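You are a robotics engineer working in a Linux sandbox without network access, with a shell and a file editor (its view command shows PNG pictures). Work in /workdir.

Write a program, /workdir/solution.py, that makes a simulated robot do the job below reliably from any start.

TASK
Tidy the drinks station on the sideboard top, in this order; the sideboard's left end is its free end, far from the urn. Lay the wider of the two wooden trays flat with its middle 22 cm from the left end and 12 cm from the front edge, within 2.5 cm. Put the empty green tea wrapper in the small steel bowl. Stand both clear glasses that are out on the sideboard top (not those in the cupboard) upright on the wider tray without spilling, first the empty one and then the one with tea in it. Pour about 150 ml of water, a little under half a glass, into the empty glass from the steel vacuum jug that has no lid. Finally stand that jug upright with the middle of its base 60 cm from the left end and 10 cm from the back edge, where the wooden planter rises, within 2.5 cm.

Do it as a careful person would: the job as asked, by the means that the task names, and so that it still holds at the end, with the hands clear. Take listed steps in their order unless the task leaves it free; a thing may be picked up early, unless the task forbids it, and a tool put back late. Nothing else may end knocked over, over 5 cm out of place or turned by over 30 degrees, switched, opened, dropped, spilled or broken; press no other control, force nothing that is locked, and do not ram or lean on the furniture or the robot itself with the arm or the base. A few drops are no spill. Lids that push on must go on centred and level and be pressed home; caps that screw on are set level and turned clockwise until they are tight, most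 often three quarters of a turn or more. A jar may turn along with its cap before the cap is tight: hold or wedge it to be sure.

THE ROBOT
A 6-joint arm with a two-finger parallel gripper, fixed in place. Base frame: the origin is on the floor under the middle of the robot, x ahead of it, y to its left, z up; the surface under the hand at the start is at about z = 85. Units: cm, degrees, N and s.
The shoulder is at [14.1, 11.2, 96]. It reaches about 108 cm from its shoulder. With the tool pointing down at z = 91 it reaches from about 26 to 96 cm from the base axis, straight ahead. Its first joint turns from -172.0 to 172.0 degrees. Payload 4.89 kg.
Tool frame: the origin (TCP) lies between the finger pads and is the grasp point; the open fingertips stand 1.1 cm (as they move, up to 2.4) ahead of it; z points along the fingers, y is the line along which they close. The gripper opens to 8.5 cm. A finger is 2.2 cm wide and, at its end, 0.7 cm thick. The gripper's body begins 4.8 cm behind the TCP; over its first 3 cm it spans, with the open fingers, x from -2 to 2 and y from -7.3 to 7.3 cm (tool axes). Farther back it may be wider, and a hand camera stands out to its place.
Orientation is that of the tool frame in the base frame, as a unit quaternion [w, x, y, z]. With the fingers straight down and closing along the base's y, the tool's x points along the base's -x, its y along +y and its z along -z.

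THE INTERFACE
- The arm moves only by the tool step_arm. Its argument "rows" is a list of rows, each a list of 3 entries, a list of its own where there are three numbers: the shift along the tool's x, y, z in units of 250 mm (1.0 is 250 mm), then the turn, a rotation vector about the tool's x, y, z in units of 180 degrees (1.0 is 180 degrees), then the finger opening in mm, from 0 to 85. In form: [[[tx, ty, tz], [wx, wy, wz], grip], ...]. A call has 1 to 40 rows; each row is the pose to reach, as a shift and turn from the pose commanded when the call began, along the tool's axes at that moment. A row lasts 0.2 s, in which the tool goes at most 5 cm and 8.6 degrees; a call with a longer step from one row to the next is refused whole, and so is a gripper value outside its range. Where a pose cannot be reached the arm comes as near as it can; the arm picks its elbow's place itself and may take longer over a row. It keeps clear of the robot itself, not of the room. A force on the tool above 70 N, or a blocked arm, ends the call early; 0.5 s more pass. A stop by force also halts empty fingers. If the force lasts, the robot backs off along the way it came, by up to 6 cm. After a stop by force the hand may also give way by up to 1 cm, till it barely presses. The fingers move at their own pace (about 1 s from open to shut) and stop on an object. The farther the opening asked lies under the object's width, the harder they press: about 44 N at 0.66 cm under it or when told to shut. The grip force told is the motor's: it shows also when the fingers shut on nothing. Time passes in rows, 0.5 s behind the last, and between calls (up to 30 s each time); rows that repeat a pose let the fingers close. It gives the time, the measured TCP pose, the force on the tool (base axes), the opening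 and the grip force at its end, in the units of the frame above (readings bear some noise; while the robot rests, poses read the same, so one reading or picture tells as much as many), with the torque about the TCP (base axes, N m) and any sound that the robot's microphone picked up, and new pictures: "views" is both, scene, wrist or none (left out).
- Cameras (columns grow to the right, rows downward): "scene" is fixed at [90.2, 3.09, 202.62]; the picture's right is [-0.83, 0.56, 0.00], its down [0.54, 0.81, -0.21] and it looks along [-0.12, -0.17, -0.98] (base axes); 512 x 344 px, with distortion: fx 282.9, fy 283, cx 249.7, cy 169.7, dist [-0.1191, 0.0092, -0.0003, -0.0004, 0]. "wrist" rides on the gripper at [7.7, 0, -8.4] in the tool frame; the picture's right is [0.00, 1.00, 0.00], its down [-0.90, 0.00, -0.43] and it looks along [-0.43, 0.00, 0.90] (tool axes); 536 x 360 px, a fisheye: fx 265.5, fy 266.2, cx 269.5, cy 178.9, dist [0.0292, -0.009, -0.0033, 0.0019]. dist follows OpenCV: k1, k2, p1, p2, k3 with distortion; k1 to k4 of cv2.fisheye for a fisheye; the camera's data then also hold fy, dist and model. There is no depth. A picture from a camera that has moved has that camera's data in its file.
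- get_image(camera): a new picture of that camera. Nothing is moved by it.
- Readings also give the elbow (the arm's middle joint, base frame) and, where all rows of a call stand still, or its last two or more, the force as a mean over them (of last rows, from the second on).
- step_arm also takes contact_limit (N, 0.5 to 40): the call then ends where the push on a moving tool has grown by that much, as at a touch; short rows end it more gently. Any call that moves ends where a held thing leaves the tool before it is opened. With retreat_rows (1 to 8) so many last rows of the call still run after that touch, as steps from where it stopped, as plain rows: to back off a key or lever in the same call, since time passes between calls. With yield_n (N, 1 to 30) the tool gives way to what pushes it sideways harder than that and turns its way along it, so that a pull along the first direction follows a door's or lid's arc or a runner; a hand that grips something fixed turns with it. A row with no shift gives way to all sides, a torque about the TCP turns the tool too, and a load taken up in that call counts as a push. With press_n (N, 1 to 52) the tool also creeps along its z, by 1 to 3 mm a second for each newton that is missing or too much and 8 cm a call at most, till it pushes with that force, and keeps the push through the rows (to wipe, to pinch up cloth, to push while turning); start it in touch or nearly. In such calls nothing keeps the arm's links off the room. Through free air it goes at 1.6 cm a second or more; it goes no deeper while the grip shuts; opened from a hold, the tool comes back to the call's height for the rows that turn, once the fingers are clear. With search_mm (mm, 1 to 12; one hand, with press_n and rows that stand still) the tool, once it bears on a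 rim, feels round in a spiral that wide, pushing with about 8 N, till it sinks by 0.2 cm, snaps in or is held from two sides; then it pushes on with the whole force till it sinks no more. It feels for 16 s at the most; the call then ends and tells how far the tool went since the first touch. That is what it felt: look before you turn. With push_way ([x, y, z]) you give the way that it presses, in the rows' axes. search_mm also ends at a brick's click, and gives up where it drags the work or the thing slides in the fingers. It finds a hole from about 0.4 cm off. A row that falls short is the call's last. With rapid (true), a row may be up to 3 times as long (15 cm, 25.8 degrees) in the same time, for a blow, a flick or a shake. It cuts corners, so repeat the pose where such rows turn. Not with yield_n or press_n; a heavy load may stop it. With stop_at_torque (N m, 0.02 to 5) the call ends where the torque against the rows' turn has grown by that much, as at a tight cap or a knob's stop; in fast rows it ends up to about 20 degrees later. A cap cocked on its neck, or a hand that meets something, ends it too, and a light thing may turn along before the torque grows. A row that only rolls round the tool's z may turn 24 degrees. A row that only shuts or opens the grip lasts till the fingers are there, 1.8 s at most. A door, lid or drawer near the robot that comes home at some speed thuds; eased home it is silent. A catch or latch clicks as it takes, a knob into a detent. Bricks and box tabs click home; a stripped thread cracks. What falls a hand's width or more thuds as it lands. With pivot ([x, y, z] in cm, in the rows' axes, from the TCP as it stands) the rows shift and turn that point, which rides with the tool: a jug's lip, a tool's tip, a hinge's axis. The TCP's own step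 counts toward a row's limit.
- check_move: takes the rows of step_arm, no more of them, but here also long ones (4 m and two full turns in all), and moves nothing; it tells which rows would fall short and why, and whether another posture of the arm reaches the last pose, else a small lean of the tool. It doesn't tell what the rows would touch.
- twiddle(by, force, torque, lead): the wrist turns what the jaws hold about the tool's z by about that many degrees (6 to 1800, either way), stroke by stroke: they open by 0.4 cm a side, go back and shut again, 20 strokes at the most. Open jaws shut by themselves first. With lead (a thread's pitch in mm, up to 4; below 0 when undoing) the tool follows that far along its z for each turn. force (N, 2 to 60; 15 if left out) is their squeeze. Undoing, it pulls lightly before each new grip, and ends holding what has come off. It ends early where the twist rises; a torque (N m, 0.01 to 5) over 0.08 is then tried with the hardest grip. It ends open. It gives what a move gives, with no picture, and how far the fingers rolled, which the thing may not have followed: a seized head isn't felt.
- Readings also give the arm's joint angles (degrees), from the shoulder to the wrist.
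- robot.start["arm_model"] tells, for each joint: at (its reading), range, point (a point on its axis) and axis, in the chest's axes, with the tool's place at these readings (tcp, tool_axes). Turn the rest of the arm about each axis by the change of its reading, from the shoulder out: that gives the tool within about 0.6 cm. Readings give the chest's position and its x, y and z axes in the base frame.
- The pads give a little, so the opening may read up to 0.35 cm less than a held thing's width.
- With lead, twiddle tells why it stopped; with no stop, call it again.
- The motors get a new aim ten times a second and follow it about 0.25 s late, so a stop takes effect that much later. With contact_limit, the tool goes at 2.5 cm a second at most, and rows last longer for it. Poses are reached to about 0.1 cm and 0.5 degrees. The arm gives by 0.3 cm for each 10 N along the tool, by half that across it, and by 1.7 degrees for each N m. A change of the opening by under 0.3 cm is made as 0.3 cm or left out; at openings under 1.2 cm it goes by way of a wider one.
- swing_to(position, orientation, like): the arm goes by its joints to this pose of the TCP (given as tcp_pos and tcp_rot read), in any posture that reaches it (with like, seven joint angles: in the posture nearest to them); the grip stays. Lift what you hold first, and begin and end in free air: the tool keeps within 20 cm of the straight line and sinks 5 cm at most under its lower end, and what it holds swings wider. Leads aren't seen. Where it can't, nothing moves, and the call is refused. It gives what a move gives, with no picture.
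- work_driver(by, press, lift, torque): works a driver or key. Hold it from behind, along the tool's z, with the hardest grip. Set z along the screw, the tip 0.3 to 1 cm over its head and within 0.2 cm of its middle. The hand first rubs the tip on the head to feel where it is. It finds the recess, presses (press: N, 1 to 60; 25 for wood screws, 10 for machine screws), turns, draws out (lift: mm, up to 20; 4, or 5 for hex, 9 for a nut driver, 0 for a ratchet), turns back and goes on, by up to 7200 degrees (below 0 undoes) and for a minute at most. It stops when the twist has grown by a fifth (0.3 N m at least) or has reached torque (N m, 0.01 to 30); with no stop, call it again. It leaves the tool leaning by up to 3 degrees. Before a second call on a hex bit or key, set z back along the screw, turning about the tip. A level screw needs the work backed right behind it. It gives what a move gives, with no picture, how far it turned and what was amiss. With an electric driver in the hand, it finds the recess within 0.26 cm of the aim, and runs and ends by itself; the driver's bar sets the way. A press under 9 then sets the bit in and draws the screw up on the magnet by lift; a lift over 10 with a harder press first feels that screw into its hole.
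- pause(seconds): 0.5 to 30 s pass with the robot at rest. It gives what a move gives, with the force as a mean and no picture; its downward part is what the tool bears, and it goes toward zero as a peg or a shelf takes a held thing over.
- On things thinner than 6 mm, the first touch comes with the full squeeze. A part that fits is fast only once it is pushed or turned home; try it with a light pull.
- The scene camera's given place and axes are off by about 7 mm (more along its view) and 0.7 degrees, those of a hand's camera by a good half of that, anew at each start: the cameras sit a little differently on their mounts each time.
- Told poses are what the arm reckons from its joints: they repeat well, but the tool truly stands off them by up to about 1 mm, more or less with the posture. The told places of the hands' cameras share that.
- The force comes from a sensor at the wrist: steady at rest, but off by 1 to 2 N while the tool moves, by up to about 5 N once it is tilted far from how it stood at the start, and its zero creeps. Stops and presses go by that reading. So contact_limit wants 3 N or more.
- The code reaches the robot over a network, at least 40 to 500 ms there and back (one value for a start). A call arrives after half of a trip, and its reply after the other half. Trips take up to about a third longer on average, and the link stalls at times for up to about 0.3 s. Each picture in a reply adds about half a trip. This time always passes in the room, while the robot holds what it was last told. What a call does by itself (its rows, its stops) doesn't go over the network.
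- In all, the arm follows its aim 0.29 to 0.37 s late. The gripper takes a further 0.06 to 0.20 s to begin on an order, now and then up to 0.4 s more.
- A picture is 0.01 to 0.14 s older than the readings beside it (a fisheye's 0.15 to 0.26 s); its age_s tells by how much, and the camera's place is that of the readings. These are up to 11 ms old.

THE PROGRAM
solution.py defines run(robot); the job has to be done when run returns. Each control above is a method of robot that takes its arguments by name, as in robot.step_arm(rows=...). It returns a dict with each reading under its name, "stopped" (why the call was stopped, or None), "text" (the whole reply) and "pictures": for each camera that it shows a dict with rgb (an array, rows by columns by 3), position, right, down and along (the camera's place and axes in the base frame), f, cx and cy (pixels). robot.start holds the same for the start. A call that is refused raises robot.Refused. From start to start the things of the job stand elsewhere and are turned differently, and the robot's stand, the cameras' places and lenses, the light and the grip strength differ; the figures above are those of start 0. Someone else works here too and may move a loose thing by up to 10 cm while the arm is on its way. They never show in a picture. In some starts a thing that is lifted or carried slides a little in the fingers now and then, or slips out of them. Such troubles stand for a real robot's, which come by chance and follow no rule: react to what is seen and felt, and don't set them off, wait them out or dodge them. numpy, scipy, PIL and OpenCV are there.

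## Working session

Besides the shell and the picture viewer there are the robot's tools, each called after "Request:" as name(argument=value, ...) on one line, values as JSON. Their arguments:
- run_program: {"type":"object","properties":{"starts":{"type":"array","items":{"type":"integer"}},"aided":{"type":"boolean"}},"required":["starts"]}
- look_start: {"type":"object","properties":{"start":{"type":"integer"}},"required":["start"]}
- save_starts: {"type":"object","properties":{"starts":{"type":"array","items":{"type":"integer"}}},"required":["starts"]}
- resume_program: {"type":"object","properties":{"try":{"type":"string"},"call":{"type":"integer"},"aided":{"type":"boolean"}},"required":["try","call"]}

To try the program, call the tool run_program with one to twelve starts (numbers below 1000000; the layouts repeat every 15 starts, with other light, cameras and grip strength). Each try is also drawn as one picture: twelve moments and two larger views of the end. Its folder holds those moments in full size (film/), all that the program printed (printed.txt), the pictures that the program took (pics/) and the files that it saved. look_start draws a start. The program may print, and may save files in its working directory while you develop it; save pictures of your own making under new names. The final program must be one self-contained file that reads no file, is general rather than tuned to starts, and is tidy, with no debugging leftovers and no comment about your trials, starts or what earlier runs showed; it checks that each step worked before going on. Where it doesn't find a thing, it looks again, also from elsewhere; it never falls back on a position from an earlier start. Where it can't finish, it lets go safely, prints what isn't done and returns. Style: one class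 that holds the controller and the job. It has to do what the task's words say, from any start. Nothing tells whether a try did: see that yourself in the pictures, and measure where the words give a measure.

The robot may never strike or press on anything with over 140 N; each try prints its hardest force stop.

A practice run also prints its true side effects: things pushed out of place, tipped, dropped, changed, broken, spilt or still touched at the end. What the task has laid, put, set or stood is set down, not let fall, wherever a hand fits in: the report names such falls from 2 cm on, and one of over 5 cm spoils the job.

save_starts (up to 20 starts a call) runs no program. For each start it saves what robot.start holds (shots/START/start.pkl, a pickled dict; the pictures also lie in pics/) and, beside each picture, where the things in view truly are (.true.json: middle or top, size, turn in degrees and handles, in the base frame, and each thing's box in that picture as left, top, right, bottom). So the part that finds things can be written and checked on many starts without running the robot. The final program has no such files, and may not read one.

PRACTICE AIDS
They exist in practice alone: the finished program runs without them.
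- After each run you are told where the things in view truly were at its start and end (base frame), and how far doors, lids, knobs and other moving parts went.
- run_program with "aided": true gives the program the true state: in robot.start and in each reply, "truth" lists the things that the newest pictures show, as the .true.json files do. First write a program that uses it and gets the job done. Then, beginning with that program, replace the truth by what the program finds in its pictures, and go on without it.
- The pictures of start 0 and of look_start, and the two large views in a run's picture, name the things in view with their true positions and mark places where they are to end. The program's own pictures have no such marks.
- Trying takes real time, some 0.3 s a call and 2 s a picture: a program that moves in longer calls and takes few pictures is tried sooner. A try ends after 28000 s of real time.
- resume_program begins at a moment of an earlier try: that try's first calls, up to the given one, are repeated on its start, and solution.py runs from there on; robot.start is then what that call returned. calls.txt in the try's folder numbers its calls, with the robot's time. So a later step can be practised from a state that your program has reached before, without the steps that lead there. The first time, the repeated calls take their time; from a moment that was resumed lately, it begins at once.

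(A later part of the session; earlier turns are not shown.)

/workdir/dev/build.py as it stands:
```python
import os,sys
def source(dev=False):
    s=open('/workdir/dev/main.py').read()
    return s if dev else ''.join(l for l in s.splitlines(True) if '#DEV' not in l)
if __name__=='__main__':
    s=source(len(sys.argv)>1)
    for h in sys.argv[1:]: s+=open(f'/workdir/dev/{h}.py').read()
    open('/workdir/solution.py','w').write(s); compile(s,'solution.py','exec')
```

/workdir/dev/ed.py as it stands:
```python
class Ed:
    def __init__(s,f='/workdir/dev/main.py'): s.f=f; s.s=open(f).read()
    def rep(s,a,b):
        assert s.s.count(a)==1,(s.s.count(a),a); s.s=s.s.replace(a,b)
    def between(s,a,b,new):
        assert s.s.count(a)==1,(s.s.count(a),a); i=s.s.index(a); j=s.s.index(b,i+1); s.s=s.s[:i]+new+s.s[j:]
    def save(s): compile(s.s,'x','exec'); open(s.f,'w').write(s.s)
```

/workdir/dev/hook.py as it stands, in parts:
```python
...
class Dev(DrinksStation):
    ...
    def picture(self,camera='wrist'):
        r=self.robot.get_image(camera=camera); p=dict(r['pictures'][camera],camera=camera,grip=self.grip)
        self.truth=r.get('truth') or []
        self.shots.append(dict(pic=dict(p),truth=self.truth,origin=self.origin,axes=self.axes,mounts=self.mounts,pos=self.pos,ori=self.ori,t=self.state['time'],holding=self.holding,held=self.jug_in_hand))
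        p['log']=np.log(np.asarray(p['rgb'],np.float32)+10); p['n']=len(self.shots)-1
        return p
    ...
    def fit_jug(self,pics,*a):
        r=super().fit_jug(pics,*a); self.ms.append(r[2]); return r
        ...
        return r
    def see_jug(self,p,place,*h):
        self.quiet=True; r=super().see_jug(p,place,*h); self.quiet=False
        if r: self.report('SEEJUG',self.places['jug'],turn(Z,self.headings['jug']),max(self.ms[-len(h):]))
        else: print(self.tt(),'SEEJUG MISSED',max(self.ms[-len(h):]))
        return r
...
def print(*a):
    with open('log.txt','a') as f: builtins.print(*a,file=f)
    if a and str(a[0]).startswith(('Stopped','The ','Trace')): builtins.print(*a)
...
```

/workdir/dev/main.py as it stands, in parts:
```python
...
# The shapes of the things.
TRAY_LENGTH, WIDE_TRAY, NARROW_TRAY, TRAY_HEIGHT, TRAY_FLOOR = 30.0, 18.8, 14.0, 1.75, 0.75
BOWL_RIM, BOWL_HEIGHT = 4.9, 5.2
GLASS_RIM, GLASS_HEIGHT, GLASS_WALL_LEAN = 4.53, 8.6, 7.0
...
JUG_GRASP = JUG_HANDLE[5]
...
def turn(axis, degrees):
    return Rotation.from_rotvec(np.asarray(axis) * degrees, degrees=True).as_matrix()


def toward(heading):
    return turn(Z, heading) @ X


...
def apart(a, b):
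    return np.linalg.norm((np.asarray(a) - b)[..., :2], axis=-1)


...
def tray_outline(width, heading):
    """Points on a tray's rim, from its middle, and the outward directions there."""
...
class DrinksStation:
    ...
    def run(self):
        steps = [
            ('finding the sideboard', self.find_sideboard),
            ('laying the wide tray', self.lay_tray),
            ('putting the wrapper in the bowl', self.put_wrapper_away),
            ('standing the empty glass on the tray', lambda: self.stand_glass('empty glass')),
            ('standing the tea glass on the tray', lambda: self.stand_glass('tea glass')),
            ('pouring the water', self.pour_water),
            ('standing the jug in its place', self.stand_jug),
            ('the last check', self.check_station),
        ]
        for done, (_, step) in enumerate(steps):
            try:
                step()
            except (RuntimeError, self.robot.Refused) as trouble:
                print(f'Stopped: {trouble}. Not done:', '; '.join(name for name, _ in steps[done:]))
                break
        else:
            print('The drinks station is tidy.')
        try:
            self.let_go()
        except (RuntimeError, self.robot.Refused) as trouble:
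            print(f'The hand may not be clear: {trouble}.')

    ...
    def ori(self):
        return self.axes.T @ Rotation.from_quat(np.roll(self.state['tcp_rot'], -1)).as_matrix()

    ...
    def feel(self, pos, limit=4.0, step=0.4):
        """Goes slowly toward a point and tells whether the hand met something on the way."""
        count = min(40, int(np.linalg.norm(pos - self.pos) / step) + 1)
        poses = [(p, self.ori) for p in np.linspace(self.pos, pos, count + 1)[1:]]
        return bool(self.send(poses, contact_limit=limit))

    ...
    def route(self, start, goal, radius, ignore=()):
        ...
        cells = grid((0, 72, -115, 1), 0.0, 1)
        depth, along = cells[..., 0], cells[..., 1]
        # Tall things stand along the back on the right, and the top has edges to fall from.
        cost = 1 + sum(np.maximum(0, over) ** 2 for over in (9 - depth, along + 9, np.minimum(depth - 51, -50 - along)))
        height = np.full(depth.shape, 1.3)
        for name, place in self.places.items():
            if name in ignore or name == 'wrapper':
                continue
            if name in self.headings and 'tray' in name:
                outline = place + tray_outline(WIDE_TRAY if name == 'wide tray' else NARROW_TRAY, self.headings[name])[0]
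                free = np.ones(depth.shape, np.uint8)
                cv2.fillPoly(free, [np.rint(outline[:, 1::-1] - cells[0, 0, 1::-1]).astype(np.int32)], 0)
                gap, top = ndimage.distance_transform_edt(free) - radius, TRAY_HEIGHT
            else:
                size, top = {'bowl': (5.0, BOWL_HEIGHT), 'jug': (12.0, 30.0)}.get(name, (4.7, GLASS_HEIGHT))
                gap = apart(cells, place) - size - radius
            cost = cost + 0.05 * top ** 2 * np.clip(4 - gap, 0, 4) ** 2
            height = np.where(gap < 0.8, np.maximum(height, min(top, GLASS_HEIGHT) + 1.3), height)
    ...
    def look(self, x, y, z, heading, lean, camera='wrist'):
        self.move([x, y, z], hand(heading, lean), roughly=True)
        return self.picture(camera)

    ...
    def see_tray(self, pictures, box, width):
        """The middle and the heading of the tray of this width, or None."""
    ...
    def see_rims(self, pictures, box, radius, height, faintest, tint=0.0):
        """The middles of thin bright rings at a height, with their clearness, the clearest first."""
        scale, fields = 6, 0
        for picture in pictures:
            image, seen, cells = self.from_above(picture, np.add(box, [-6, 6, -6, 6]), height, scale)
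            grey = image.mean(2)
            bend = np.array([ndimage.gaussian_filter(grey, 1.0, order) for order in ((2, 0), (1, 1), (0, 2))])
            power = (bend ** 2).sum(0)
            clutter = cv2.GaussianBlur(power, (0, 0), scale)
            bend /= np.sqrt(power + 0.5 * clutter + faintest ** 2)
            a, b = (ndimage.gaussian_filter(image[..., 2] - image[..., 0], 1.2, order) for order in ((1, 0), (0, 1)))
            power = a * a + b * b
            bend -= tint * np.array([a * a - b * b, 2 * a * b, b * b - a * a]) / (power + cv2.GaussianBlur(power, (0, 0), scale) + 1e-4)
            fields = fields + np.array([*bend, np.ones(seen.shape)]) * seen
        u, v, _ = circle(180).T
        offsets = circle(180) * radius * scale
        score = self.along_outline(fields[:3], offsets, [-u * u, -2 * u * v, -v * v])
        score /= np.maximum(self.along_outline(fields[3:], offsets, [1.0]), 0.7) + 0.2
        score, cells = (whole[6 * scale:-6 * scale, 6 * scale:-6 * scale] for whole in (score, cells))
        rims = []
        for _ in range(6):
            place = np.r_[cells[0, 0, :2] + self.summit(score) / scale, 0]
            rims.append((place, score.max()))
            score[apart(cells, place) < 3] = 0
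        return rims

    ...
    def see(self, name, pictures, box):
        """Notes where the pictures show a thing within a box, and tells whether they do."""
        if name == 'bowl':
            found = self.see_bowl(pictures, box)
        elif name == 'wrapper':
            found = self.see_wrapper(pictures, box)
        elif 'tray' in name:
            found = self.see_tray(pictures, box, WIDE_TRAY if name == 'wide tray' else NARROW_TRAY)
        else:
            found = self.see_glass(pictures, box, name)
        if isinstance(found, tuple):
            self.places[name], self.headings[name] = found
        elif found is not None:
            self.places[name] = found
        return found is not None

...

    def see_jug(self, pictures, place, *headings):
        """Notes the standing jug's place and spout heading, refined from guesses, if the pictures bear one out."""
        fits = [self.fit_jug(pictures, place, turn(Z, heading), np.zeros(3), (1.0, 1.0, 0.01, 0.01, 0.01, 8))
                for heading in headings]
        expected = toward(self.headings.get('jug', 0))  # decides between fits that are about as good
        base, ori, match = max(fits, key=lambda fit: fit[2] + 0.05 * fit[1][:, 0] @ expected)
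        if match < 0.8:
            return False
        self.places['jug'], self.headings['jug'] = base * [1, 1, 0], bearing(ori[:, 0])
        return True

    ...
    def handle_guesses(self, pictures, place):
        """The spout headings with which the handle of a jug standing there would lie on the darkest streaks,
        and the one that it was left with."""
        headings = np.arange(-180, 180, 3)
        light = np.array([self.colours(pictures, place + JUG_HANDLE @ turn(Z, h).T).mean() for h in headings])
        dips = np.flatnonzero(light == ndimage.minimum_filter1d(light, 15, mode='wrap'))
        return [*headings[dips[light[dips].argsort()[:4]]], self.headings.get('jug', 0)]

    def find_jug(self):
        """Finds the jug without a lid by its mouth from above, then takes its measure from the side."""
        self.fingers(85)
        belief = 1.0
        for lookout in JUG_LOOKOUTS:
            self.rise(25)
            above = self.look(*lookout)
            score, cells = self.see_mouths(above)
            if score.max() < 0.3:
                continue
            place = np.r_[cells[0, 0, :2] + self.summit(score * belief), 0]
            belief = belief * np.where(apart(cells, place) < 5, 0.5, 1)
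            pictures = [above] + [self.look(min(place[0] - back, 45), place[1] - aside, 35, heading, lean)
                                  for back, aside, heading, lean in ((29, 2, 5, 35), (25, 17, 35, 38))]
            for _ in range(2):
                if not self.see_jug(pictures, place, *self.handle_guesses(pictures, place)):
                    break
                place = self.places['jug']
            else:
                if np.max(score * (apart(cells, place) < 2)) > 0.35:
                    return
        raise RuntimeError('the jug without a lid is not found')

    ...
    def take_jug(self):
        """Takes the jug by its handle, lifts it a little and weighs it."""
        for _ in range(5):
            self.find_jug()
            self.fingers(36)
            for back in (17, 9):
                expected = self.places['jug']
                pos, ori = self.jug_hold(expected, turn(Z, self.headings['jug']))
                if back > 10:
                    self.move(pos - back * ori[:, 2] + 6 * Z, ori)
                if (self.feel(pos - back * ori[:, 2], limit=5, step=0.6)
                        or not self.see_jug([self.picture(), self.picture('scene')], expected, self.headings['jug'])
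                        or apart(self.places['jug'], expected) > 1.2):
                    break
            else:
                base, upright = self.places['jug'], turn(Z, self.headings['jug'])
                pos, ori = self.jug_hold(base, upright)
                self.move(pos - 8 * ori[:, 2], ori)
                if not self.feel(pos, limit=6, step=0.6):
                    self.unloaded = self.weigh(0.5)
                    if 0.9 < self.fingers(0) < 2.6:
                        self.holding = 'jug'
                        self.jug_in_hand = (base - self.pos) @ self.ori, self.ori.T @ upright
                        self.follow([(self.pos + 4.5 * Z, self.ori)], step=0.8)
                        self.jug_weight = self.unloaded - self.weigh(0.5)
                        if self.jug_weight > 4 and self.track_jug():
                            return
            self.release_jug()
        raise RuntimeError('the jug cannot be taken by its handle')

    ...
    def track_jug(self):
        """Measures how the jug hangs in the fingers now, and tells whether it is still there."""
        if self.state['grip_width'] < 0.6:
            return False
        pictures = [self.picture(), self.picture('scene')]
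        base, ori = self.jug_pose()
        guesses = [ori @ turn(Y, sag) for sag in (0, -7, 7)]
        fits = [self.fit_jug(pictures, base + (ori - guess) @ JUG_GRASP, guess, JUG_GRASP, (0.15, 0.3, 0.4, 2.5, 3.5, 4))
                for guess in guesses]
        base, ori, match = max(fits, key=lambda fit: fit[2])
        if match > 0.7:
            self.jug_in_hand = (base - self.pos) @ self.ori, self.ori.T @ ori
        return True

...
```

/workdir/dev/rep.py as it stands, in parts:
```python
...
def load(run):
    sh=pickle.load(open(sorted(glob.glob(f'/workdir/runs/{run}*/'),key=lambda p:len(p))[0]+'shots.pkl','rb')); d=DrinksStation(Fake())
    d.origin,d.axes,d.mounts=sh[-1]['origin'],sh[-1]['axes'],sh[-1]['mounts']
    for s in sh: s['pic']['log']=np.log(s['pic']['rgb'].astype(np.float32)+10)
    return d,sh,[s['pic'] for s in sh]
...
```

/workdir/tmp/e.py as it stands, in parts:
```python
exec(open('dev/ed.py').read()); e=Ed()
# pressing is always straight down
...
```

```bash
cd /workdir && python - <<'E'
exec(open('dev/ed.py').read()); e=Ed()
e.rep('''    def see_jug(self, pictures, place, *headings):
        """Notes the standing jug's place and spout heading, refined from guesses, if the pictures bear one out."""
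        fits = [self.fit_jug(pictures, place, turn(Z, heading), np.zeros(3), (1.0, 1.0, 0.01, 0.01, 0.01, 8))
''','''    def see_jug(self, pictures, place, headings, play):
        """Notes the standing jug's place and spout heading if the pictures bear out one of the guessed headings,
        each of which may be off by about `play`."""
        fits = [self.fit_jug(pictures, place, turn(Z, heading), np.zeros(3), (1.0, 1.0, 0.01, 0.01, 0.01, play))
''')
e.rep("self.see_jug(pictures, place, *self.handle_guesses(pictures, place))","self.see_jug(pictures, place, self.handle_guesses(pictures, place), 8)")
e.rep("""                if (self.feel(pos - back * ori[:, 2], limit=5, step=0.6)
                        or not self.see_jug([self.picture(), self.picture('scene')], expected, self.headings['jug'])
                        or apart(self.places['jug'], expected) > 1.2):
                    break
""","""                if self.feel(pos - back * ori[:, 2], limit=5, step=0.6):
                    break
                pictures = [self.picture(), self.picture('scene')]
                if not self.see_jug(pictures, expected, [self.headings['jug']], 0.8):
                    break
                if apart(self.places['jug'], expected) > 1.2:
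                    break
""")
e.save()
s=open('dev/hook.py').read()
s=s.replace("def see_jug(self,p,place,*h):","def see_jug(self,p,place,h,play):").replace("super().see_jug(p,place,*h)","super().see_jug(p,place,h,play)")
open('dev/hook.py','w').write(s)
E
cat > tmp/hd2.py <<'E'
exec(open('dev/rep.py').read().split("if __name__=='__main__':\n    d,")[0])
cases=pickle.load(open('tmp/hd.pkl','rb')); out=[]; last=None
for run,seq in cases[::2]+[c for c in cases if c[0] in('031_start22','026_start49')]:
    if run!=last: d,sh,P=load(run); last=run
    t=[t for s in sh[seq[2][2]-2:seq[2][2]+1] for t in s['truth'] if t['name']=='open vacuum jug'][-1]
    yaw=t.get('yaw',t.get('turn'))-180-np.degrees(d.axes[1,0]); c=d.axes.T@(np.array(t['centre'])-d.origin); ax=c+2.23*toward(yaw); row=[]
    H=lambda b,h: b+turn(Z,h)@JUG_GRASP
    row+=list(((H(seq[0][3],seq[0][4])-H(ax,yaw))@turn(Z,yaw))[:2]); row+=list(((H(seq[2][3],seq[2][4])-H(ax,yaw))@turn(Z,yaw))[:2])
    d.places['jug'],d.headings['jug']=seq[0][3],seq[0][4]
    for s in seq[1:]: ok=d.see_jug(P[s[2]-1:s[2]+1],d.places['jug'],[d.headings['jug']],0.8)
    row+=list(((H(d.places['jug'],d.headings['jug'])-H(ax,yaw))@turn(Z,yaw))[:2])+[(d.headings['jug']-yaw+180)%360-180,ok]; out.append(row)
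out=np.array(out); print(out.mean(0),out.std(0),abs(out).max(0),sep='\n')
E
python tmp/hd2.py
```

```text
[0.22 0.05 0.16 0.17 0.14 0.05 0.19 1.  ]
[0.11 0.16 0.1  0.64 0.09 0.19 0.91 0.  ]
[0.51 0.4  0.41 2.18 0.4  0.44 2.32 1.  ]
```

```bash
cd /workdir && python dev/build.py && awk 'length>120 {print FILENAME":"FNR": "length": "$0}' solution.py; python - <<'E'
import re,ast
s=open('/workdir/solution.py').read(); t=ast.parse(s)
names=set()
for n in ast.walk(t):
    if isinstance(n,ast.FunctionDef): names.add(n.name)
for n in t.body:
    if isinstance(n,ast.Assign):
        for x in ast.walk(n.targets[0]):
            if isinstance(x,ast.Name): names.add(x.id)
print([n for n in names if len(re.findall(r'\b'+n+r'\b',s))<2])
print([a for a in set(re.findall(r'self\.(\w+)',s)) if len(re.findall(r'\b'+a+r'\b',s))<2])
E
python -m pyflakes solution.py 2>&1 | head; wc solution.py
```

```text
solution.py:274: 121:                 outline = place + tray_outline(WIDE_TRAY if name == 'wide tray' else NARROW_TRAY, self.headings[name])[0]
solution.py:470: 136:             bend -= tint * np.array([a * a - b * b, 2 * a * b, b * b - a * a]) / (power + cv2.GaussianBlur(power, (0, 0), scale) + 1e-4)
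solution.py:745: 124:         pictures = [self.look(x + dx, y + dy, 23, heading, 0) for dx, dy, heading in ((6, 0, 0), (8, -13, 20), (0, 7, -15))]
solution.py:837: 126:                 softened = ndimage.gaussian_filter1d(ndimage.maximum_filter1d(edges, int(blur * width) + 1), blur * width / 2)
solution.py:966: 121:         fits = [self.fit_jug(pictures, base + (ori - guess) @ JUG_GRASP, guess, JUG_GRASP, (0.15, 0.3, 0.4, 2.5, 3.5, 4))
['__init__']
[]
python3.13: No module named pyflakes
 1202  7774 63787 solution.py
```

```bash
cd /workdir && for f in runs/0{26,27,29,30,31}*/log.txt; do echo -n "$(grep LIME $f | sed 's/.*\[\(.*\)\].*/\1/' | awk '{printf "%.1f ",($1+$2)/2}')| "; done; echo; python - <<'E'
exec(open('dev/ed.py').read()); e=Ed()
e.rep("""                outline = place + tray_outline(WIDE_TRAY if name == 'wide tray' else NARROW_TRAY, self.headings[name])[0]
""","""                outline = place + tray_outline(TRAY_WIDTHS[name], self.headings[name])[0]
""")
e.rep("            if name in self.headings and 'tray' in name:\n","            if name in TRAY_WIDTHS:\n")
e.rep("""TRAY_LENGTH, WIDE_TRAY, NARROW_TRAY, TRAY_HEIGHT, TRAY_FLOOR = 30.0, 18.8, 14.0, 1.75, 0.75
""","""TRAY_LENGTH, WIDE_TRAY, TRAY_HEIGHT, TRAY_FLOOR = 30.0, 18.8, 1.75, 0.75
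TRAY_WIDTHS = {'wide tray': WIDE_TRAY, 'narrow tray': 14.0}
""")
e.rep("""        elif 'tray' in name:
            found = self.see_tray(pictures, box, WIDE_TRAY if name == 'wide tray' else NARROW_TRAY)
""","""        elif name in TRAY_WIDTHS:
            found = self.see_tray(pictures, box, TRAY_WIDTHS[name])
""")
e.rep("""            bend -= tint * np.array([a * a - b * b, 2 * a * b, b * b - a * a]) / (power + cv2.GaussianBlur(power, (0, 0), scale) + 1e-4)
""","""            clutter = cv2.GaussianBlur(power, (0, 0), scale)
            bend -= tint * np.array([a * a - b * b, 2 * a * b, b * b - a * a]) / (power + clutter + 1e-4)
""")
e.rep('''        """The middles of thin bright rings at a height, with their clearness, the clearest first."""
''','''        """The middles of thin bright rings at a height, with their clearness, the clearest first.
        A change of colour across the ring counts too, weighted by `tint`."""
''')
e.rep("""        pictures = [self.look(x + dx, y + dy, 23, heading, 0) for dx, dy, heading in ((6, 0, 0), (8, -13, 20), (0, 7, -15))]
""","""        pictures = [self.look(x + dx, y + dy, 23, heading, 0)
                    for dx, dy, heading in ((6, 0, 0), (8, -13, 20), (0, 7, -15))]
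""")
e.rep("""                softened = ndimage.gaussian_filter1d(ndimage.maximum_filter1d(edges, int(blur * width) + 1), blur * width / 2)
""","""                widened = ndimage.maximum_filter1d(edges, int(blur * width) + 1)
                softened = ndimage.gaussian_filter1d(widened, blur * width / 2)
""")
e.rep("""        guesses = [ori @ turn(Y, sag) for sag in (0, -7, 7)]
        fits = [self.fit_jug(pictures, base + (ori - guess) @ JUG_GRASP, guess, JUG_GRASP, (0.15, 0.3, 0.4, 2.5, 3.5, 4))
                for guess in guesses]
""","""        guesses, spread = [ori @ turn(Y, sag) for sag in (0, -7, 7)], (0.15, 0.3, 0.4, 2.5, 3.5, 4)
        fits = [self.fit_jug(pictures, base + (ori - guess) @ JUG_GRASP, guess, JUG_GRASP, spread) for guess in guesses]
""")
e.rep("""            except (RuntimeError, self.robot.Refused) as trouble:
                print(f'Stopped""","""            except Exception as trouble:  # whatever it is, the hand still has to let go safely
                print(f'Stopped""")
e.save()
E
```

```text
2.0 25.9 | 1.5 32.7 | 1.8 29.5 | | 1.8 45.9 | 1.6 25.9 | 1.5 17.2 | 1.1 27.9 | 1.2 18.3 | 1.4 1.6 27.4 | 1.5 22.3 | 1.6 24.2 | 1.7 36.9 | 1.6 28.9 | 1.5 1.6 1.6 1.5 1.5 1.5 1.5 | 1.8 28.8 | 1.2 21.0 | 1.7 35.8 | 1.2 21.6 | 1.3 34.4 | 1.9 27.8 | 1.4 16.2 | 1.4 35.3 | 1.6 33.3 | 2.0 30.1 | 1.6 22.6 | 1.8 25.0 | 1.6 1.6 11.2 | 1.9 30.3 | 1.3 15.0 | 1.4 20.8 | 1.6 23.3 | 1.6 37.0 | 1.2 17.8 | 1.5 31.0 | 1.5 22.7 | 1.8 33.2 | 1.6 33.3 | 1.4 17.5 | 1.6 19.6 | 1.6 33.7 | 1.4 20.3 | 1.5 33.3 | 1.8 22.7 | 1.4 21.8 | 1.5 19.8 | 
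```

```bash
cd /workdir && python dev/build.py && cp dev/main.py dev/main_v4.py && grep -c "DEV\|note_" solution.py; awk 'length>120' solution.py
```

```text
0
```

Request:
run_program(starts=[100,101,102,103,104,105,106,107,108,109,110,111])

```text
start 100: the program ran to its end; ended at 723 s after 386 calls; force stops 0; side effects: none; picture: runs/032_start100/film.png
truly, at the start (base frame, cm): wide wooden tray middle [94.7, -0.4, 85.9], turned -163.0 degrees; sideboard top top [73.9, -67.5, 85.0], turned -90.0 degrees; empty tea wrapper middle [48.7, -55.3, 86.1], its own corners [[45.7, -54.0, 86.1], [46.4, -59.1, 86.0], [53.3, -57.4, 86.0], [51.6, -50.9, 86.2]], 100% lying open; steel bowl middle [57.2, -27.5, 87.6], turned -116.0 degrees; glass middle [81.9, -47.4, 89.3], turned 36.0 degrees; glass middle [80.0, -29.0, 89.3], turned -90.0 degrees; open vacuum jug middle [102.0, 22.7, 99.9], turned 167.0 degrees; jug row's left end top [103.0, -29.5, 85.0], turned -90.0 degrees
truly, at the end (base frame, cm): wide wooden tray middle [49.4, 8.9, 85.9], turned -91.0 degrees; sideboard top top [73.9, -67.5, 85.0], turned -90.0 degrees; empty tea wrapper middle [56.9, -26.1, 86.4], its own corners [[54.9, -25.4, 85.9], [54.3, -28.1, 85.9], [58.0, -28.2, 88.1], [58.4, -25.7, 85.5]], 47% lying open; steel bowl middle [57.2, -27.5, 87.6], turned -116.0 degrees; glass middle [49.7, 16.0, 90.1], turned 75.0 degrees; glass middle [49.8, 1.9, 90.1], turned -85.0 degrees; open vacuum jug middle [102.4, -26.8, 99.9], turned 59.0 degrees; jug row's left end top [103.0, -29.5, 85.0], turned -90.0 degrees
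truly, parts that move: far left sideboard drawer slides from 0 (shut) to 320 (open) mm: 0 at the start, 0 to 0 on the way, 0 at the end; tea jug lid turns from 0 (shut) to 78 (open) degrees: -0 at the start, -0 to -0 on the way, -0 at the end; water jug lid turns from 0 (shut) to 78 (open) degrees: -0 at the start, -0 to -0 on the way, -0 at the end
The glass holds about 165 ml of water.
The drinks station is tidy.

start 101: the program ran to its end; ended at 721 s after 410 calls; force stops 0; side effects: none; picture: runs/032_start101/film.png
truly, at the start (base frame, cm): wide wooden tray middle [89.7, -0.4, 85.9], turned -163.0 degrees; sideboard top top [68.9, -67.5, 85.0], turned -90.0 degrees; empty tea wrapper middle [43.7, -55.3, 86.1], its own corners [[40.6, -54.0, 86.1], [41.4, -59.1, 86.0], [48.3, -57.4, 86.0], [46.6, -50.9, 86.2]], 100% lying open; steel bowl middle [62.3, -44.4, 87.6], turned 123.0 degrees; glass middle [84.8, -47.4, 89.3], turned -90.0 degrees; glass middle [72.8, -28.1, 89.3], turned -123.0 degrees; open vacuum jug middle [97.0, 22.7, 99.9], turned 167.0 degrees; jug row's left end top [98.0, -29.5, 85.0], turned -90.0 degrees; narrow wooden tray middle [44.0, -55.0, 85.9], turned -90.0 degrees
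truly, at the end (base frame, cm): wide wooden tray middle [44.2, 8.9, 85.9], turned -90.0 degrees; sideboard top top [68.9, -67.5, 85.0], turned -90.0 degrees; empty tea wrapper middle [62.6, -44.6, 86.4], its own corners [[61.5, -44.6, 87.3], [60.0, -45.9, 85.4], [64.3, -46.8, 85.6], [64.5, -42.2, 85.8]], 36% lying open; steel bowl middle [62.3, -44.4, 87.6], turned 123.0 degrees; glass middle [44.6, 15.6, 90.1], turned -59.0 degrees; glass middle [44.1, 1.9, 90.1], turned -99.0 degrees; open vacuum jug middle [96.5, -26.8, 99.9], turned 67.0 degrees
truly, parts that move: far left sideboard drawer slides from 0 (shut) to 320 (open) mm: 0 at the start, 0 to 0 on the way, 0 at the end; tea jug lid turns from 0 (shut) to 78 (open) degrees: -0 at the start, -0 to -0 on the way, -0 at the end; water jug lid turns from 0 (shut) to 78 (open) degrees: -0 at the start, -0 to -0 on the way, -0 at the end; middle left sideboard drawer slides from 0 (shut) to 320 (open) mm: 0 at the start, 0 to 0 on the way, 0 at the end
The glass holds about 127 ml of water.
The drinks station is tidy.

start 102: the program ran to its end; ended at 581 s after 369 calls; force stops 0; side effects: none; picture: runs/032_start102/film.png
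truly, at the start (base frame, cm): wide wooden tray middle [78.8, 1.4, 85.9], turned -163.0 degrees; sideboard top top [68.9, -62.5, 85.0], turned -90.0 degrees; empty tea wrapper middle [43.7, -50.3, 86.1], its own corners [[40.7, -49.0, 86.1], [41.4, -54.1, 86.0], [48.3, -52.4, 86.0], [46.6, -45.9, 86.2]], 100% lying open; steel bowl middle [47.0, -18.5, 87.6], turned -53.0 degrees; glass middle [79.1, -45.1, 89.3], turned -177.0 degrees; glass middle [77.5, -20.8, 89.3], turned 174.0 degrees; open vacuum jug middle [97.0, 27.7, 99.9], turned 167.0 degrees; jug row's left end top [98.0, -24.5, 85.0], turned -90.0 degrees; narrow wooden tray middle [44.0, -50.0, 85.9], turned -90.0 degrees
truly, at the end (base frame, cm): wide wooden tray middle [44.3, 14.0, 85.9], turned -93.0 degrees; sideboard top top [68.9, -62.5, 85.0], turned -90.0 degrees; empty tea wrapper middle [46.8, -18.6, 87.3], its own corners [[45.2, -18.6, 88.4], [44.2, -19.3, 85.4], [48.9, -20.6, 85.4], [48.4, -18.0, 88.0]], 21% lying open; steel bowl middle [47.0, -18.5, 87.6], turned -53.0 degrees; glass middle [44.8, 20.8, 90.1], turned -140.0 degrees; glass middle [44.5, 7.0, 90.1], turned -177.0 degrees; open vacuum jug middle [96.0, -22.0, 99.9], turned 85.0 degrees
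truly, parts that move: far left sideboard drawer slides from 0 (shut) to 320 (open) mm: 0 at the start, 0 to 0 on the way, 0 at the end; middle left sideboard drawer slides from 0 (shut) to 320 (open) mm: 0 at the start, 0 to 0 on the way, 0 at the end; tea jug lid turns from 0 (shut) to 78 (open) degrees: -0 at the start, -0 to -0 on the way, -0 at the end; water jug lid turns from 0 (shut) to 78 (open) degrees: -0 at the start, -0 to -0 on the way, -0 at the end
The glass holds about 153 ml of water.
The drinks station is tidy.

start 103: the program ran to its end; ended at 594 s after 359 calls; force stops 0; side effects: none; picture: runs/032_start103/film.png
truly, at the start (base frame, cm): wide wooden tray middle [90.4, 4.2, 85.9], turned -163.0 degrees; sideboard top top [68.9, -62.5, 85.0], turned -90.0 degrees; empty tea wrapper middle [43.7, -50.3, 86.1], its own corners [[40.6, -49.0, 86.1], [41.4, -54.1, 86.0], [48.3, -52.4, 86.0], [46.6, -45.9, 86.2]], 100% lying open; steel bowl middle [53.7, -25.6, 87.6], turned 57.0 degrees; glass middle [84.8, -42.4, 89.3], turned -90.0 degrees; glass middle [79.5, -27.6, 89.3], turned -99.0 degrees; open vacuum jug middle [97.0, 27.7, 99.9], turned 167.0 degrees; jug row's left end top [98.0, -24.5, 85.0], turned -90.0 degrees
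truly, at the end (base frame, cm): wide wooden tray middle [44.4, 14.1, 85.9], turned -89.0 degrees; sideboard top top [68.9, -62.5, 85.0], turned -90.0 degrees; empty tea wrapper middle [53.3, -24.6, 86.5], its own corners [[51.7, -23.8, 86.7], [50.6, -26.1, 85.8], [54.2, -27.0, 87.4], [54.9, -24.1, 85.4]], 43% lying open; steel bowl middle [53.7, -25.6, 87.6], turned 57.0 degrees; glass middle [43.9, 20.9, 90.1], turned -55.0 degrees; glass middle [44.8, 7.5, 90.1], turned -75.0 degrees; open vacuum jug middle [96.5, -21.7, 99.9], turned 76.0 degrees
truly, parts that move: far left sideboard drawer slides from 0 (shut) to 320 (open) mm: 0 at the start, 0 to 0 on the way, 0 at the end; tea jug lid turns from 0 (shut) to 78 (open) degrees: -0 at the start, -0 to -0 on the way, -0 at the end; water jug lid turns from 0 (shut) to 78 (open) degrees: -0 at the start, -0 to -0 on the way, -0 at the end
The glass holds about 165 ml of water.
The drinks station is tidy.

start 104: the program ran to its end; ended at 710 s after 387 calls; force stops 0; side effects: none; picture: runs/032_start104/film.png
truly, at the start (base frame, cm): wide wooden tray middle [77.0, 1.0, 85.9], turned -163.0 degrees; sideboard top top [68.9, -62.5, 85.0], turned -90.0 degrees; empty tea wrapper middle [43.7, -50.3, 86.1], its own corners [[40.7, -49.0, 86.1], [41.4, -54.1, 86.0], [48.3, -52.4, 86.0], [46.6, -45.9, 86.2]], 100% lying open; steel bowl middle [49.4, -12.8, 87.6], turned -84.0 degrees; glass middle [76.5, -41.2, 89.3], turned 162.0 degrees; glass middle [75.0, -24.0, 89.3], turned -90.0 degrees; open vacuum jug middle [97.0, 27.7, 99.9], turned 167.0 degrees; jug row's left end top [98.0, -24.5, 85.0], turned -90.0 degrees
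truly, at the end (base frame, cm): wide wooden tray middle [44.1, 13.9, 85.9], turned -97.0 degrees; sideboard top top [68.9, -62.5, 85.0], turned -90.0 degrees; empty tea wrapper middle [49.1, -12.7, 87.1], its own corners [[46.7, -12.6, 86.2], [46.0, -13.5, 85.7], [53.0, -12.7, 85.8], [51.9, -10.4, 86.5]], 35% lying open; steel bowl middle [49.4, -12.8, 87.6], turned -84.0 degrees; glass middle [44.9, 21.0, 90.1], turned -160.0 degrees; glass middle [43.5, 7.5, 90.1], turned -64.0 degrees; open vacuum jug middle [97.1, -22.4, 99.9], turned 62.0 degrees
truly, parts that move: far left sideboard drawer slides from 0 (shut) to 320 (open) mm: 0 at the start, 0 to 0 on the way, 0 at the end; middle left sideboard drawer slides from 0 (shut) to 320 (open) mm: 0 at the start, 0 to 0 on the way, 0 at the end; tea jug lid turns from 0 (shut) to 78 (open) degrees: -0 at the start, -0 to -0 on the way, -0 at the end; water jug lid turns from 0 (shut) to 78 (open) degrees: -0 at the start, -0 to -0 on the way, -0 at the end
The glass holds about 152 ml of water.
The drinks station is tidy.

start 105: the program ran to its end; ended at 673 s after 366 calls; force stops 0; side effects: none; picture: runs/032_start105/film.png
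truly, at the start (base frame, cm): wide wooden tray middle [90.0, -1.3, 85.9], turned -163.0 degrees; sideboard top top [73.9, -67.5, 85.0], turned -90.0 degrees; empty tea wrapper middle [48.7, -55.3, 86.1], its own corners [[45.6, -54.0, 86.1], [46.4, -59.1, 86.0], [53.3, -57.4, 86.0], [51.6, -50.9, 86.2]], 100% lying open; steel bowl middle [51.5, -22.2, 87.6], turned -49.0 degrees; glass middle [82.0, -49.1, 89.3], turned 9.0 degrees; glass middle [76.0, -26.2, 89.3], turned -41.0 degrees; open vacuum jug middle [102.0, 22.7, 99.9], turned 167.0 degrees; jug row's left end top [103.0, -29.5, 85.0], turned -90.0 degrees; torn wrapper scrap middle [51.5, -22.1, 85.5], its own corners [[50.5, -23.0, 85.6], [52.5, -23.5, 85.4], [52.0, -22.2, 85.5], [51.2, -20.4, 85.5]], 100% lying open
truly, at the end (base frame, cm): wide wooden tray middle [48.7, 8.9, 85.9], turned -95.0 degrees; sideboard top top [73.9, -67.5, 85.0], turned -90.0 degrees; empty tea wrapper middle [51.6, -22.2, 86.6], its own corners [[50.5, -22.2, 87.7], [48.7, -22.7, 86.1], [52.5, -24.5, 85.4], [54.1, -20.4, 85.9]], 36% lying open; steel bowl middle [51.5, -22.2, 87.6], turned -49.0 degrees; glass middle [50.5, 15.4, 90.1], turned 29.0 degrees; glass middle [48.1, 2.3, 90.1], turned -16.0 degrees; open vacuum jug middle [101.5, -27.4, 99.9], turned 65.0 degrees
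truly, parts that move: far left sideboard drawer slides from 0 (shut) to 320 (open) mm: 0 at the start, 0 to 0 on the way, 0 at the end; middle left sideboard drawer slides from 0 (shut) to 320 (open) mm: 0 at the start, 0 to 0 on the way, 0 at the end; tea jug lid turns from 0 (shut) to 78 (open) degrees: -0 at the start, -0 to -0 on the way, -0 at the end; water jug lid turns from 0 (shut) to 78 (open) degrees: -0 at the start, -0 to -0 on the way, -0 at the end
The glass holds about 151 ml of water.
The drinks station is tidy.

start 106: the program ran to its end; ended at 749 s after 371 calls; force stops 0; side effects: none; picture: runs/032_start106/film.png
truly, at the start (base frame, cm): wide wooden tray middle [89.7, 4.6, 85.9], turned -163.0 degrees; sideboard top top [68.9, -62.5, 85.0], turned -90.0 degrees; empty tea wrapper middle [43.7, -50.3, 86.1], its own corners [[40.6, -49.0, 86.1], [41.4, -54.1, 86.0], [48.3, -52.4, 86.0], [46.6, -45.9, 86.2]], 100% lying open; steel bowl middle [57.9, -16.9, 87.6], turned -12.0 degrees; glass middle [77.6, -42.3, 89.3], turned -82.0 degrees; glass middle [75.0, -24.0, 89.3], turned -90.0 degrees; open vacuum jug middle [97.0, 27.7, 99.9], turned 167.0 degrees; jug row's left end top [98.0, -24.5, 85.0], turned -90.0 degrees; torn wrapper scrap middle [57.8, -16.9, 85.5], its own corners [[57.5, -18.1, 85.6], [59.5, -17.3, 85.4], [58.3, -16.6, 85.5], [56.5, -15.6, 85.5]], 100% lying open; narrow wooden tray middle [44.0, -50.0, 85.9], turned -90.0 degrees
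truly, at the end (base frame, cm): wide wooden tray middle [43.6, 14.0, 85.9], turned -92.0 degrees; sideboard top top [68.9, -62.5, 85.0], turned -90.0 degrees; empty tea wrapper middle [57.5, -16.5, 87.1], its own corners [[55.0, -15.9, 86.8], [54.4, -17.7, 85.7], [61.5, -17.7, 85.8], [60.6, -15.7, 85.4]], 36% lying open; steel bowl middle [57.9, -16.9, 87.6], turned -12.0 degrees; glass middle [44.2, 21.0, 90.1], turned -50.0 degrees; glass middle [43.6, 7.4, 90.1], turned -65.0 degrees; open vacuum jug middle [96.5, -21.7, 99.9], turned 75.0 degrees
truly, parts that move: far left sideboard drawer slides from 0 (shut) to 320 (open) mm: 0 at the start, 0 to 0 on the way, 0 at the end; middle left sideboard drawer slides from 0 (shut) to 320 (open) mm: 0 at the start, 0 to 0 on the way, 0 at the end; tea jug lid turns from 0 (shut) to 78 (open) degrees: -0 at the start, -0 to -0 on the way, -0 at the end; water jug lid turns from 0 (shut) to 78 (open) degrees: -0 at the start, -0 to -0 on the way, -0 at the end
The glass holds about 144 ml of water.
The drinks station is tidy.

start 107: the program ran to its end; ended at 983 s after 624 calls; force stops 0; side effects: none; picture: runs/032_start107/film.png
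truly, at the start (base frame, cm): wide wooden tray middle [83.6, 3.3, 85.9], turned -163.0 degrees; sideboard top top [68.9, -62.5, 85.0], turned -90.0 degrees; empty tea wrapper middle [43.7, -50.3, 86.1], its own corners [[40.6, -49.0, 86.1], [41.4, -54.1, 86.0], [48.3, -52.4, 86.0], [46.6, -45.9, 86.2]], 100% lying open; steel bowl middle [61.8, -26.9, 87.6], turned -31.0 degrees; glass middle [84.8, -42.4, 89.3], turned -90.0 degrees; glass middle [79.0, -23.9, 89.3], turned 165.0 degrees; open vacuum jug middle [97.0, 27.7, 99.9], turned 167.0 degrees; jug row's left end top [98.0, -24.5, 85.0], turned -90.0 degrees
truly, at the end (base frame, cm): wide wooden tray middle [44.4, 14.1, 85.9], turned -94.0 degrees; sideboard top top [68.9, -62.5, 85.0], turned -90.0 degrees; empty tea wrapper middle [61.8, -25.9, 86.7], its own corners [[59.8, -25.3, 86.8], [59.4, -27.6, 86.2], [63.4, -28.4, 87.5], [63.3, -24.5, 85.4]], 44% lying open; steel bowl middle [61.8, -26.9, 87.6], turned -31.0 degrees; glass middle [45.4, 20.8, 90.1], turned -70.0 degrees; glass middle [44.1, 7.5, 90.1], turned -171.0 degrees; open vacuum jug middle [95.9, -21.3, 99.9], turned 69.0 degrees
truly, parts that move: far left sideboard drawer slides from 0 (shut) to 320 (open) mm: 0 at the start, 0 to 0 on the way, 0 at the end; middle left sideboard drawer slides from 0 (shut) to 320 (open) mm: 0 at the start, 0 to 0 on the way, 0 at the end; tea jug lid turns from 0 (shut) to 78 (open) degrees: -0 at the start, -0 to -0 on the way, -0 at the end; water jug lid turns from 0 (shut) to 78 (open) degrees: -0 at the start, -0 to -0 on the way, -0 at the end
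The glass holds about 151 ml of water.
The drinks station is tidy.

start 108: the program ran to its end; ended at 676 s after 361 calls; force stops 0; side effects: none; picture: runs/032_start108/film.png
truly, at the start (base frame, cm): wide wooden tray middle [85.8, 4.1, 85.9], turned -163.0 degrees; sideboard top top [68.9, -62.5, 85.0], turned -90.0 degrees; empty tea wrapper middle [43.7, -50.3, 86.1], its own corners [[40.7, -49.0, 86.1], [41.4, -54.1, 86.0], [48.3, -52.4, 86.0], [46.6, -45.9, 86.2]], 100% lying open; steel bowl middle [46.4, -21.9, 87.6], turned 177.0 degrees; glass middle [77.9, -52.8, 89.3], turned -101.0 degrees; glass middle [71.8, -22.0, 89.3], turned 7.0 degrees; open vacuum jug middle [97.0, 27.7, 99.9], turned 167.0 degrees; jug row's left end top [98.0, -24.5, 85.0], turned -90.0 degrees; torn wrapper scrap middle [46.5, -21.9, 85.5], its own corners [[46.6, -20.7, 85.6], [44.8, -21.7, 85.4], [46.0, -22.3, 85.5], [47.9, -23.0, 85.5]], 100% lying open
truly, at the end (base frame, cm): wide wooden tray middle [44.2, 14.0, 85.9], turned -95.0 degrees; sideboard top top [68.9, -62.5, 85.0], turned -90.0 degrees; empty tea wrapper middle [46.2, -21.3, 86.2], its own corners [[44.4, -21.0, 85.5], [43.5, -22.9, 86.0], [47.5, -23.8, 87.5], [48.1, -19.6, 86.1]], 46% lying open; steel bowl middle [46.4, -21.9, 87.6], turned 177.0 degrees; glass middle [44.5, 20.8, 90.1], turned -60.0 degrees; glass middle [43.7, 7.3, 90.1], turned 33.0 degrees; open vacuum jug middle [95.7, -21.9, 99.9], turned 79.0 degrees
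truly, parts that move: far left sideboard drawer slides from 0 (shut) to 320 (open) mm: 0 at the start, 0 to 0 on the way, 0 at the end; tea jug lid turns from 0 (shut) to 78 (open) degrees: -0 at the start, -0 to -0 on the way, -0 at the end; water jug lid turns from 0 (shut) to 78 (open) degrees: -0 at the start, -0 to -0 on the way, -0 at the end
The glass holds about 150 ml of water.
The drinks station is tidy.

start 109: the program ran to its end; ended at 618 s after 365 calls; force stops 0; side effects: none; picture: runs/032_start109/film.png
truly, at the start (base frame, cm): wide wooden tray middle [85.0, 8.5, 85.9], turned -163.0 degrees; sideboard top top [68.9, -57.5, 85.0], turned -90.0 degrees; empty tea wrapper middle [43.7, -45.3, 86.1], its own corners [[40.7, -44.0, 86.1], [41.4, -49.1, 86.0], [48.3, -47.4, 86.0], [46.6, -40.9, 86.2]], 100% lying open; steel bowl middle [51.0, -18.5, 87.6], turned 13.0 degrees; glass middle [77.9, -41.2, 89.3], turned 173.0 degrees; glass middle [68.9, -16.7, 89.3], turned -61.0 degrees; open vacuum jug middle [97.0, 32.7, 99.9], turned 167.0 degrees; jug row's left end top [98.0, -19.5, 85.0], turned -90.0 degrees; torn wrapper scrap middle [50.9, -18.5, 85.5], its own corners [[51.2, -19.7, 85.6], [52.6, -18.2, 85.4], [51.2, -18.0, 85.5], [49.2, -17.9, 85.5]], 100% lying open; narrow wooden tray middle [44.0, -45.0, 85.9], turned -90.0 degrees
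truly, at the end (base frame, cm): wide wooden tray middle [44.0, 18.9, 85.9], turned -93.0 degrees; sideboard top top [68.9, -57.5, 85.0], turned -90.0 degrees; empty tea wrapper middle [50.8, -18.0, 86.9], its own corners [[48.8, -17.5, 86.4], [48.4, -19.4, 85.9], [51.7, -20.7, 86.8], [52.4, -16.7, 86.2]], 39% lying open; steel bowl middle [51.0, -18.5, 87.6], turned 13.0 degrees; glass middle [44.1, 25.7, 90.1], turned -151.0 degrees; glass middle [43.6, 12.3, 90.1], turned -35.0 degrees; open vacuum jug middle [96.9, -16.9, 99.9], turned 76.0 degrees
truly, parts that move: tea jug lid turns from 0 (shut) to 78 (open) degrees: -0 at the start, -0 to -0 on the way, -0 at the end; water jug lid turns from 0 (shut) to 78 (open) degrees: -0 at the start, -0 to -0 on the way, -0 at the end
The glass holds about 173 ml of water.
The drinks station is tidy.

start 110: the program ran to its end; ended at 611 s after 373 calls; force stops 0; side effects: none; picture: runs/032_start110/film.png
truly, at the start (base frame, cm): wide wooden tray middle [88.5, 8.8, 85.9], turned -163.0 degrees; sideboard top top [73.9, -57.5, 85.0], turned -90.0 degrees; empty tea wrapper middle [48.7, -45.3, 86.1], its own corners [[45.6, -44.0, 86.1], [46.4, -49.1, 86.0], [53.3, -47.4, 86.0], [51.6, -40.9, 86.2]], 100% lying open; steel bowl middle [54.3, -5.5, 87.6], turned 85.0 degrees; glass middle [82.4, -45.0, 89.3], turned -127.0 degrees; glass middle [80.0, -19.0, 89.3], turned -90.0 degrees; open vacuum jug middle [102.0, 32.7, 99.9], turned 167.0 degrees; jug row's left end top [103.0, -19.5, 85.0], turned -90.0 degrees; torn wrapper scrap middle [54.3, -5.6, 85.5], its own corners [[55.5, -5.7, 85.6], [54.5, -3.9, 85.4], [53.9, -5.1, 85.5], [53.2, -7.0, 85.5]], 100% lying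 open
truly, at the end (base frame, cm): wide wooden tray middle [49.3, 18.7, 85.9], turned -92.0 degrees; sideboard top top [73.9, -57.5, 85.0], turned -90.0 degrees; empty tea wrapper middle [54.0, -5.7, 87.1], its own corners [[51.5, -5.9, 86.4], [51.2, -7.4, 85.8], [57.9, -5.0, 85.8], [56.2, -2.7, 86.6]], 31% lying open; steel bowl middle [54.3, -5.5, 87.6], turned 85.0 degrees; glass middle [49.6, 25.5, 90.1], turned -90.0 degrees; glass middle [49.3, 12.2, 90.1], turned -69.0 degrees; open vacuum jug middle [101.3, -16.9, 99.9], turned 83.0 degrees
truly, parts that move: far left sideboard drawer slides from 0 (shut) to 320 (open) mm: 0 at the start, 0 to 0 on the way, 0 at the end; middle left sideboard drawer slides from 0 (shut) to 320 (open) mm: 0 at the start, 0 to 0 on the way, 0 at the end; tea jug lid turns from 0 (shut) to 78 (open) degrees: -0 at the start, -0 to -0 on the way, -0 at the end; water jug lid turns from 0 (shut) to 78 (open) degrees: -0 at the start, -0 to -0 on the way, -0 at the end
The glass holds about 169 ml of water.
The drinks station is tidy.

start 111: the program ran to its end; ended at 722 s after 356 calls; force stops 0; side effects: none; picture: runs/032_start111/film.png
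truly, at the start (base frame, cm): wide wooden tray middle [83.6, 8.2, 85.9], turned -163.0 degrees; sideboard top top [68.9, -57.5, 85.0], turned -90.0 degrees; empty tea wrapper middle [43.7, -45.3, 86.1], its own corners [[40.6, -44.0, 86.1], [41.4, -49.1, 86.0], [48.3, -47.4, 86.0], [46.6, -40.9, 86.2]], 100% lying open; steel bowl middle [54.3, -18.8, 87.6], turned -79.0 degrees; glass middle [78.6, -35.9, 89.3], turned 169.0 degrees; glass middle [69.9, -17.7, 89.3], turned 0.0 degrees; open vacuum jug middle [97.0, 32.7, 99.9], turned 167.0 degrees; jug row's left end top [98.0, -19.5, 85.0], turned -90.0 degrees
truly, at the end (base frame, cm): wide wooden tray middle [44.2, 18.9, 85.9], turned -93.0 degrees; sideboard top top [68.9, -57.5, 85.0], turned -90.0 degrees; empty tea wrapper middle [54.1, -17.4, 86.4], its own corners [[52.5, -17.5, 85.7], [52.0, -19.8, 85.9], [55.4, -19.1, 88.7], [55.2, -16.3, 85.4]], 46% lying open; steel bowl middle [54.3, -18.8, 87.6], turned -79.0 degrees; glass middle [44.2, 25.8, 90.1], turned -157.0 degrees; glass middle [43.9, 12.3, 90.1], turned 24.0 degrees; open vacuum jug middle [96.1, -17.1, 99.9], turned 79.0 degrees
truly, parts that move: far left sideboard drawer slides from 0 (shut) to 320 (open) mm: 0 at the start, 0 to 0 on the way, 0 at the end; middle left sideboard drawer slides from 0 (shut) to 320 (open) mm: 0 at the start, 0 to 0 on the way, 0 at the end; tea jug lid turns from 0 (shut) to 78 (open) degrees: -0 at the start, -0 to -0 on the way, -0 at the end; water jug lid turns from 0 (shut) to 78 (open) degrees: -0 at the start, -0 to -0 on the way, -0 at the end
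The glass holds about 140 ml of water.
The drinks station is tidy.
```

```bash
cd /workdir && ls runs/032_start100 runs/032_start100/film; ls runs/032_start100/pics | tail -4; python - <<'E'
import numpy as np,glob,cv2
R={100:((73.9,-67.5),(49.4,8.9),(102.4,-26.8),59),101:((68.9,-67.5),(44.2,8.9),(96.5,-26.8),67),102:((68.9,-62.5),(44.3,14.0),(96.0,-22.0),85),103:((68.9,-62.5),(44.4,14.1),(96.5,-21.7),76),104:((68.9,-62.5),(44.1,13.9),(97.1,-22.4),62),105:((73.9,-67.5),(48.7,8.9),(101.5,-27.4),65),106:((68.9,-62.5),(43.6,14.0),(96.5,-21.7),75),107:((68.9,-62.5),(44.4,14.1),(95.9,-21.3),69),108:((68.9,-62.5),(44.2,14.0),(95.7,-21.9),79),109:((68.9,-57.5),(44.0,18.9),(96.9,-16.9),76),110:((73.9,-57.5),(49.3,18.7),(101.3,-16.9),83),111:((68.9,-57.5),(44.2,18.9),(96.1,-17.1),79)}
ims=[]
for s,(top,tray,jug,yaw) in R.items():
    top=np.array(top); a=np.radians(yaw-180); ax=np.array(jug)+2.23*np.array([np.cos(a),np.sin(a)])
    et=tray-top-[-25,76]; ej=ax-top-[26.95,38]
    print(s,'tray',et.round(1),'%.1f'%np.hypot(*et),'jug',ej.round(1),'%.1f'%np.hypot(*ej))
    f=sorted(glob.glob(f'runs/032_start{s}/pics/*wrist.png'))[-1]; im=cv2.imread(f); im=(255*(im/255.)**0.7).astype(np.uint8)[0:260,140:400]; cv2.putText(im,str(s),(4,18),0,0.6,(0,255,255),2); ims.append(im)
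cv2.imwrite('tmp/m.png',np.vstack([np.hstack(ims[:6]),np.hstack(ims[6:])]))
E
```

```text
runs/032_start100:
calls.txt
film
film.png
pics
printed.txt
solution.py

runs/032_start100/film:
00_0s.png
01_86s.png
02_177s.png
03_354s.png
04_393s.png
05_418s.png
06_455s.png
07_475s.png
08_570s.png
09_609s.png
10_644s.png
11_723s.png
413_wrist.json
413_wrist.png
419_wrist.json
419_wrist.png
100 tray [0.5 0.4] 0.6 jug [0.4 0.8] 0.9
101 tray [0.3 0.4] 0.5 jug [-0.2  0.6] 0.7
102 tray [0.4 0.5] 0.6 jug [-0.   0.3] 0.3
103 tray [0.5 0.6] 0.8 jug [0.1 0.6] 0.6
104 tray [0.2 0.4] 0.4 jug [0.2 0.1] 0.2
105 tray [-0.2  0.4] 0.4 jug [-0.3  0.1] 0.3
106 tray [-0.3  0.5] 0.6 jug [0.1 0.6] 0.7
107 tray [0.5 0.6] 0.8 jug [-0.7  1.1] 1.3
108 tray [0.3 0.5] 0.6 jug [-0.6  0.4] 0.7
109 tray [0.1 0.4] 0.4 jug [0.5 0.4] 0.7
110 tray [0.4 0.2] 0.4 jug [0.2 0.4] 0.4
111 tray [0.3 0.4] 0.5 jug [-0.2  0.2] 0.3
```

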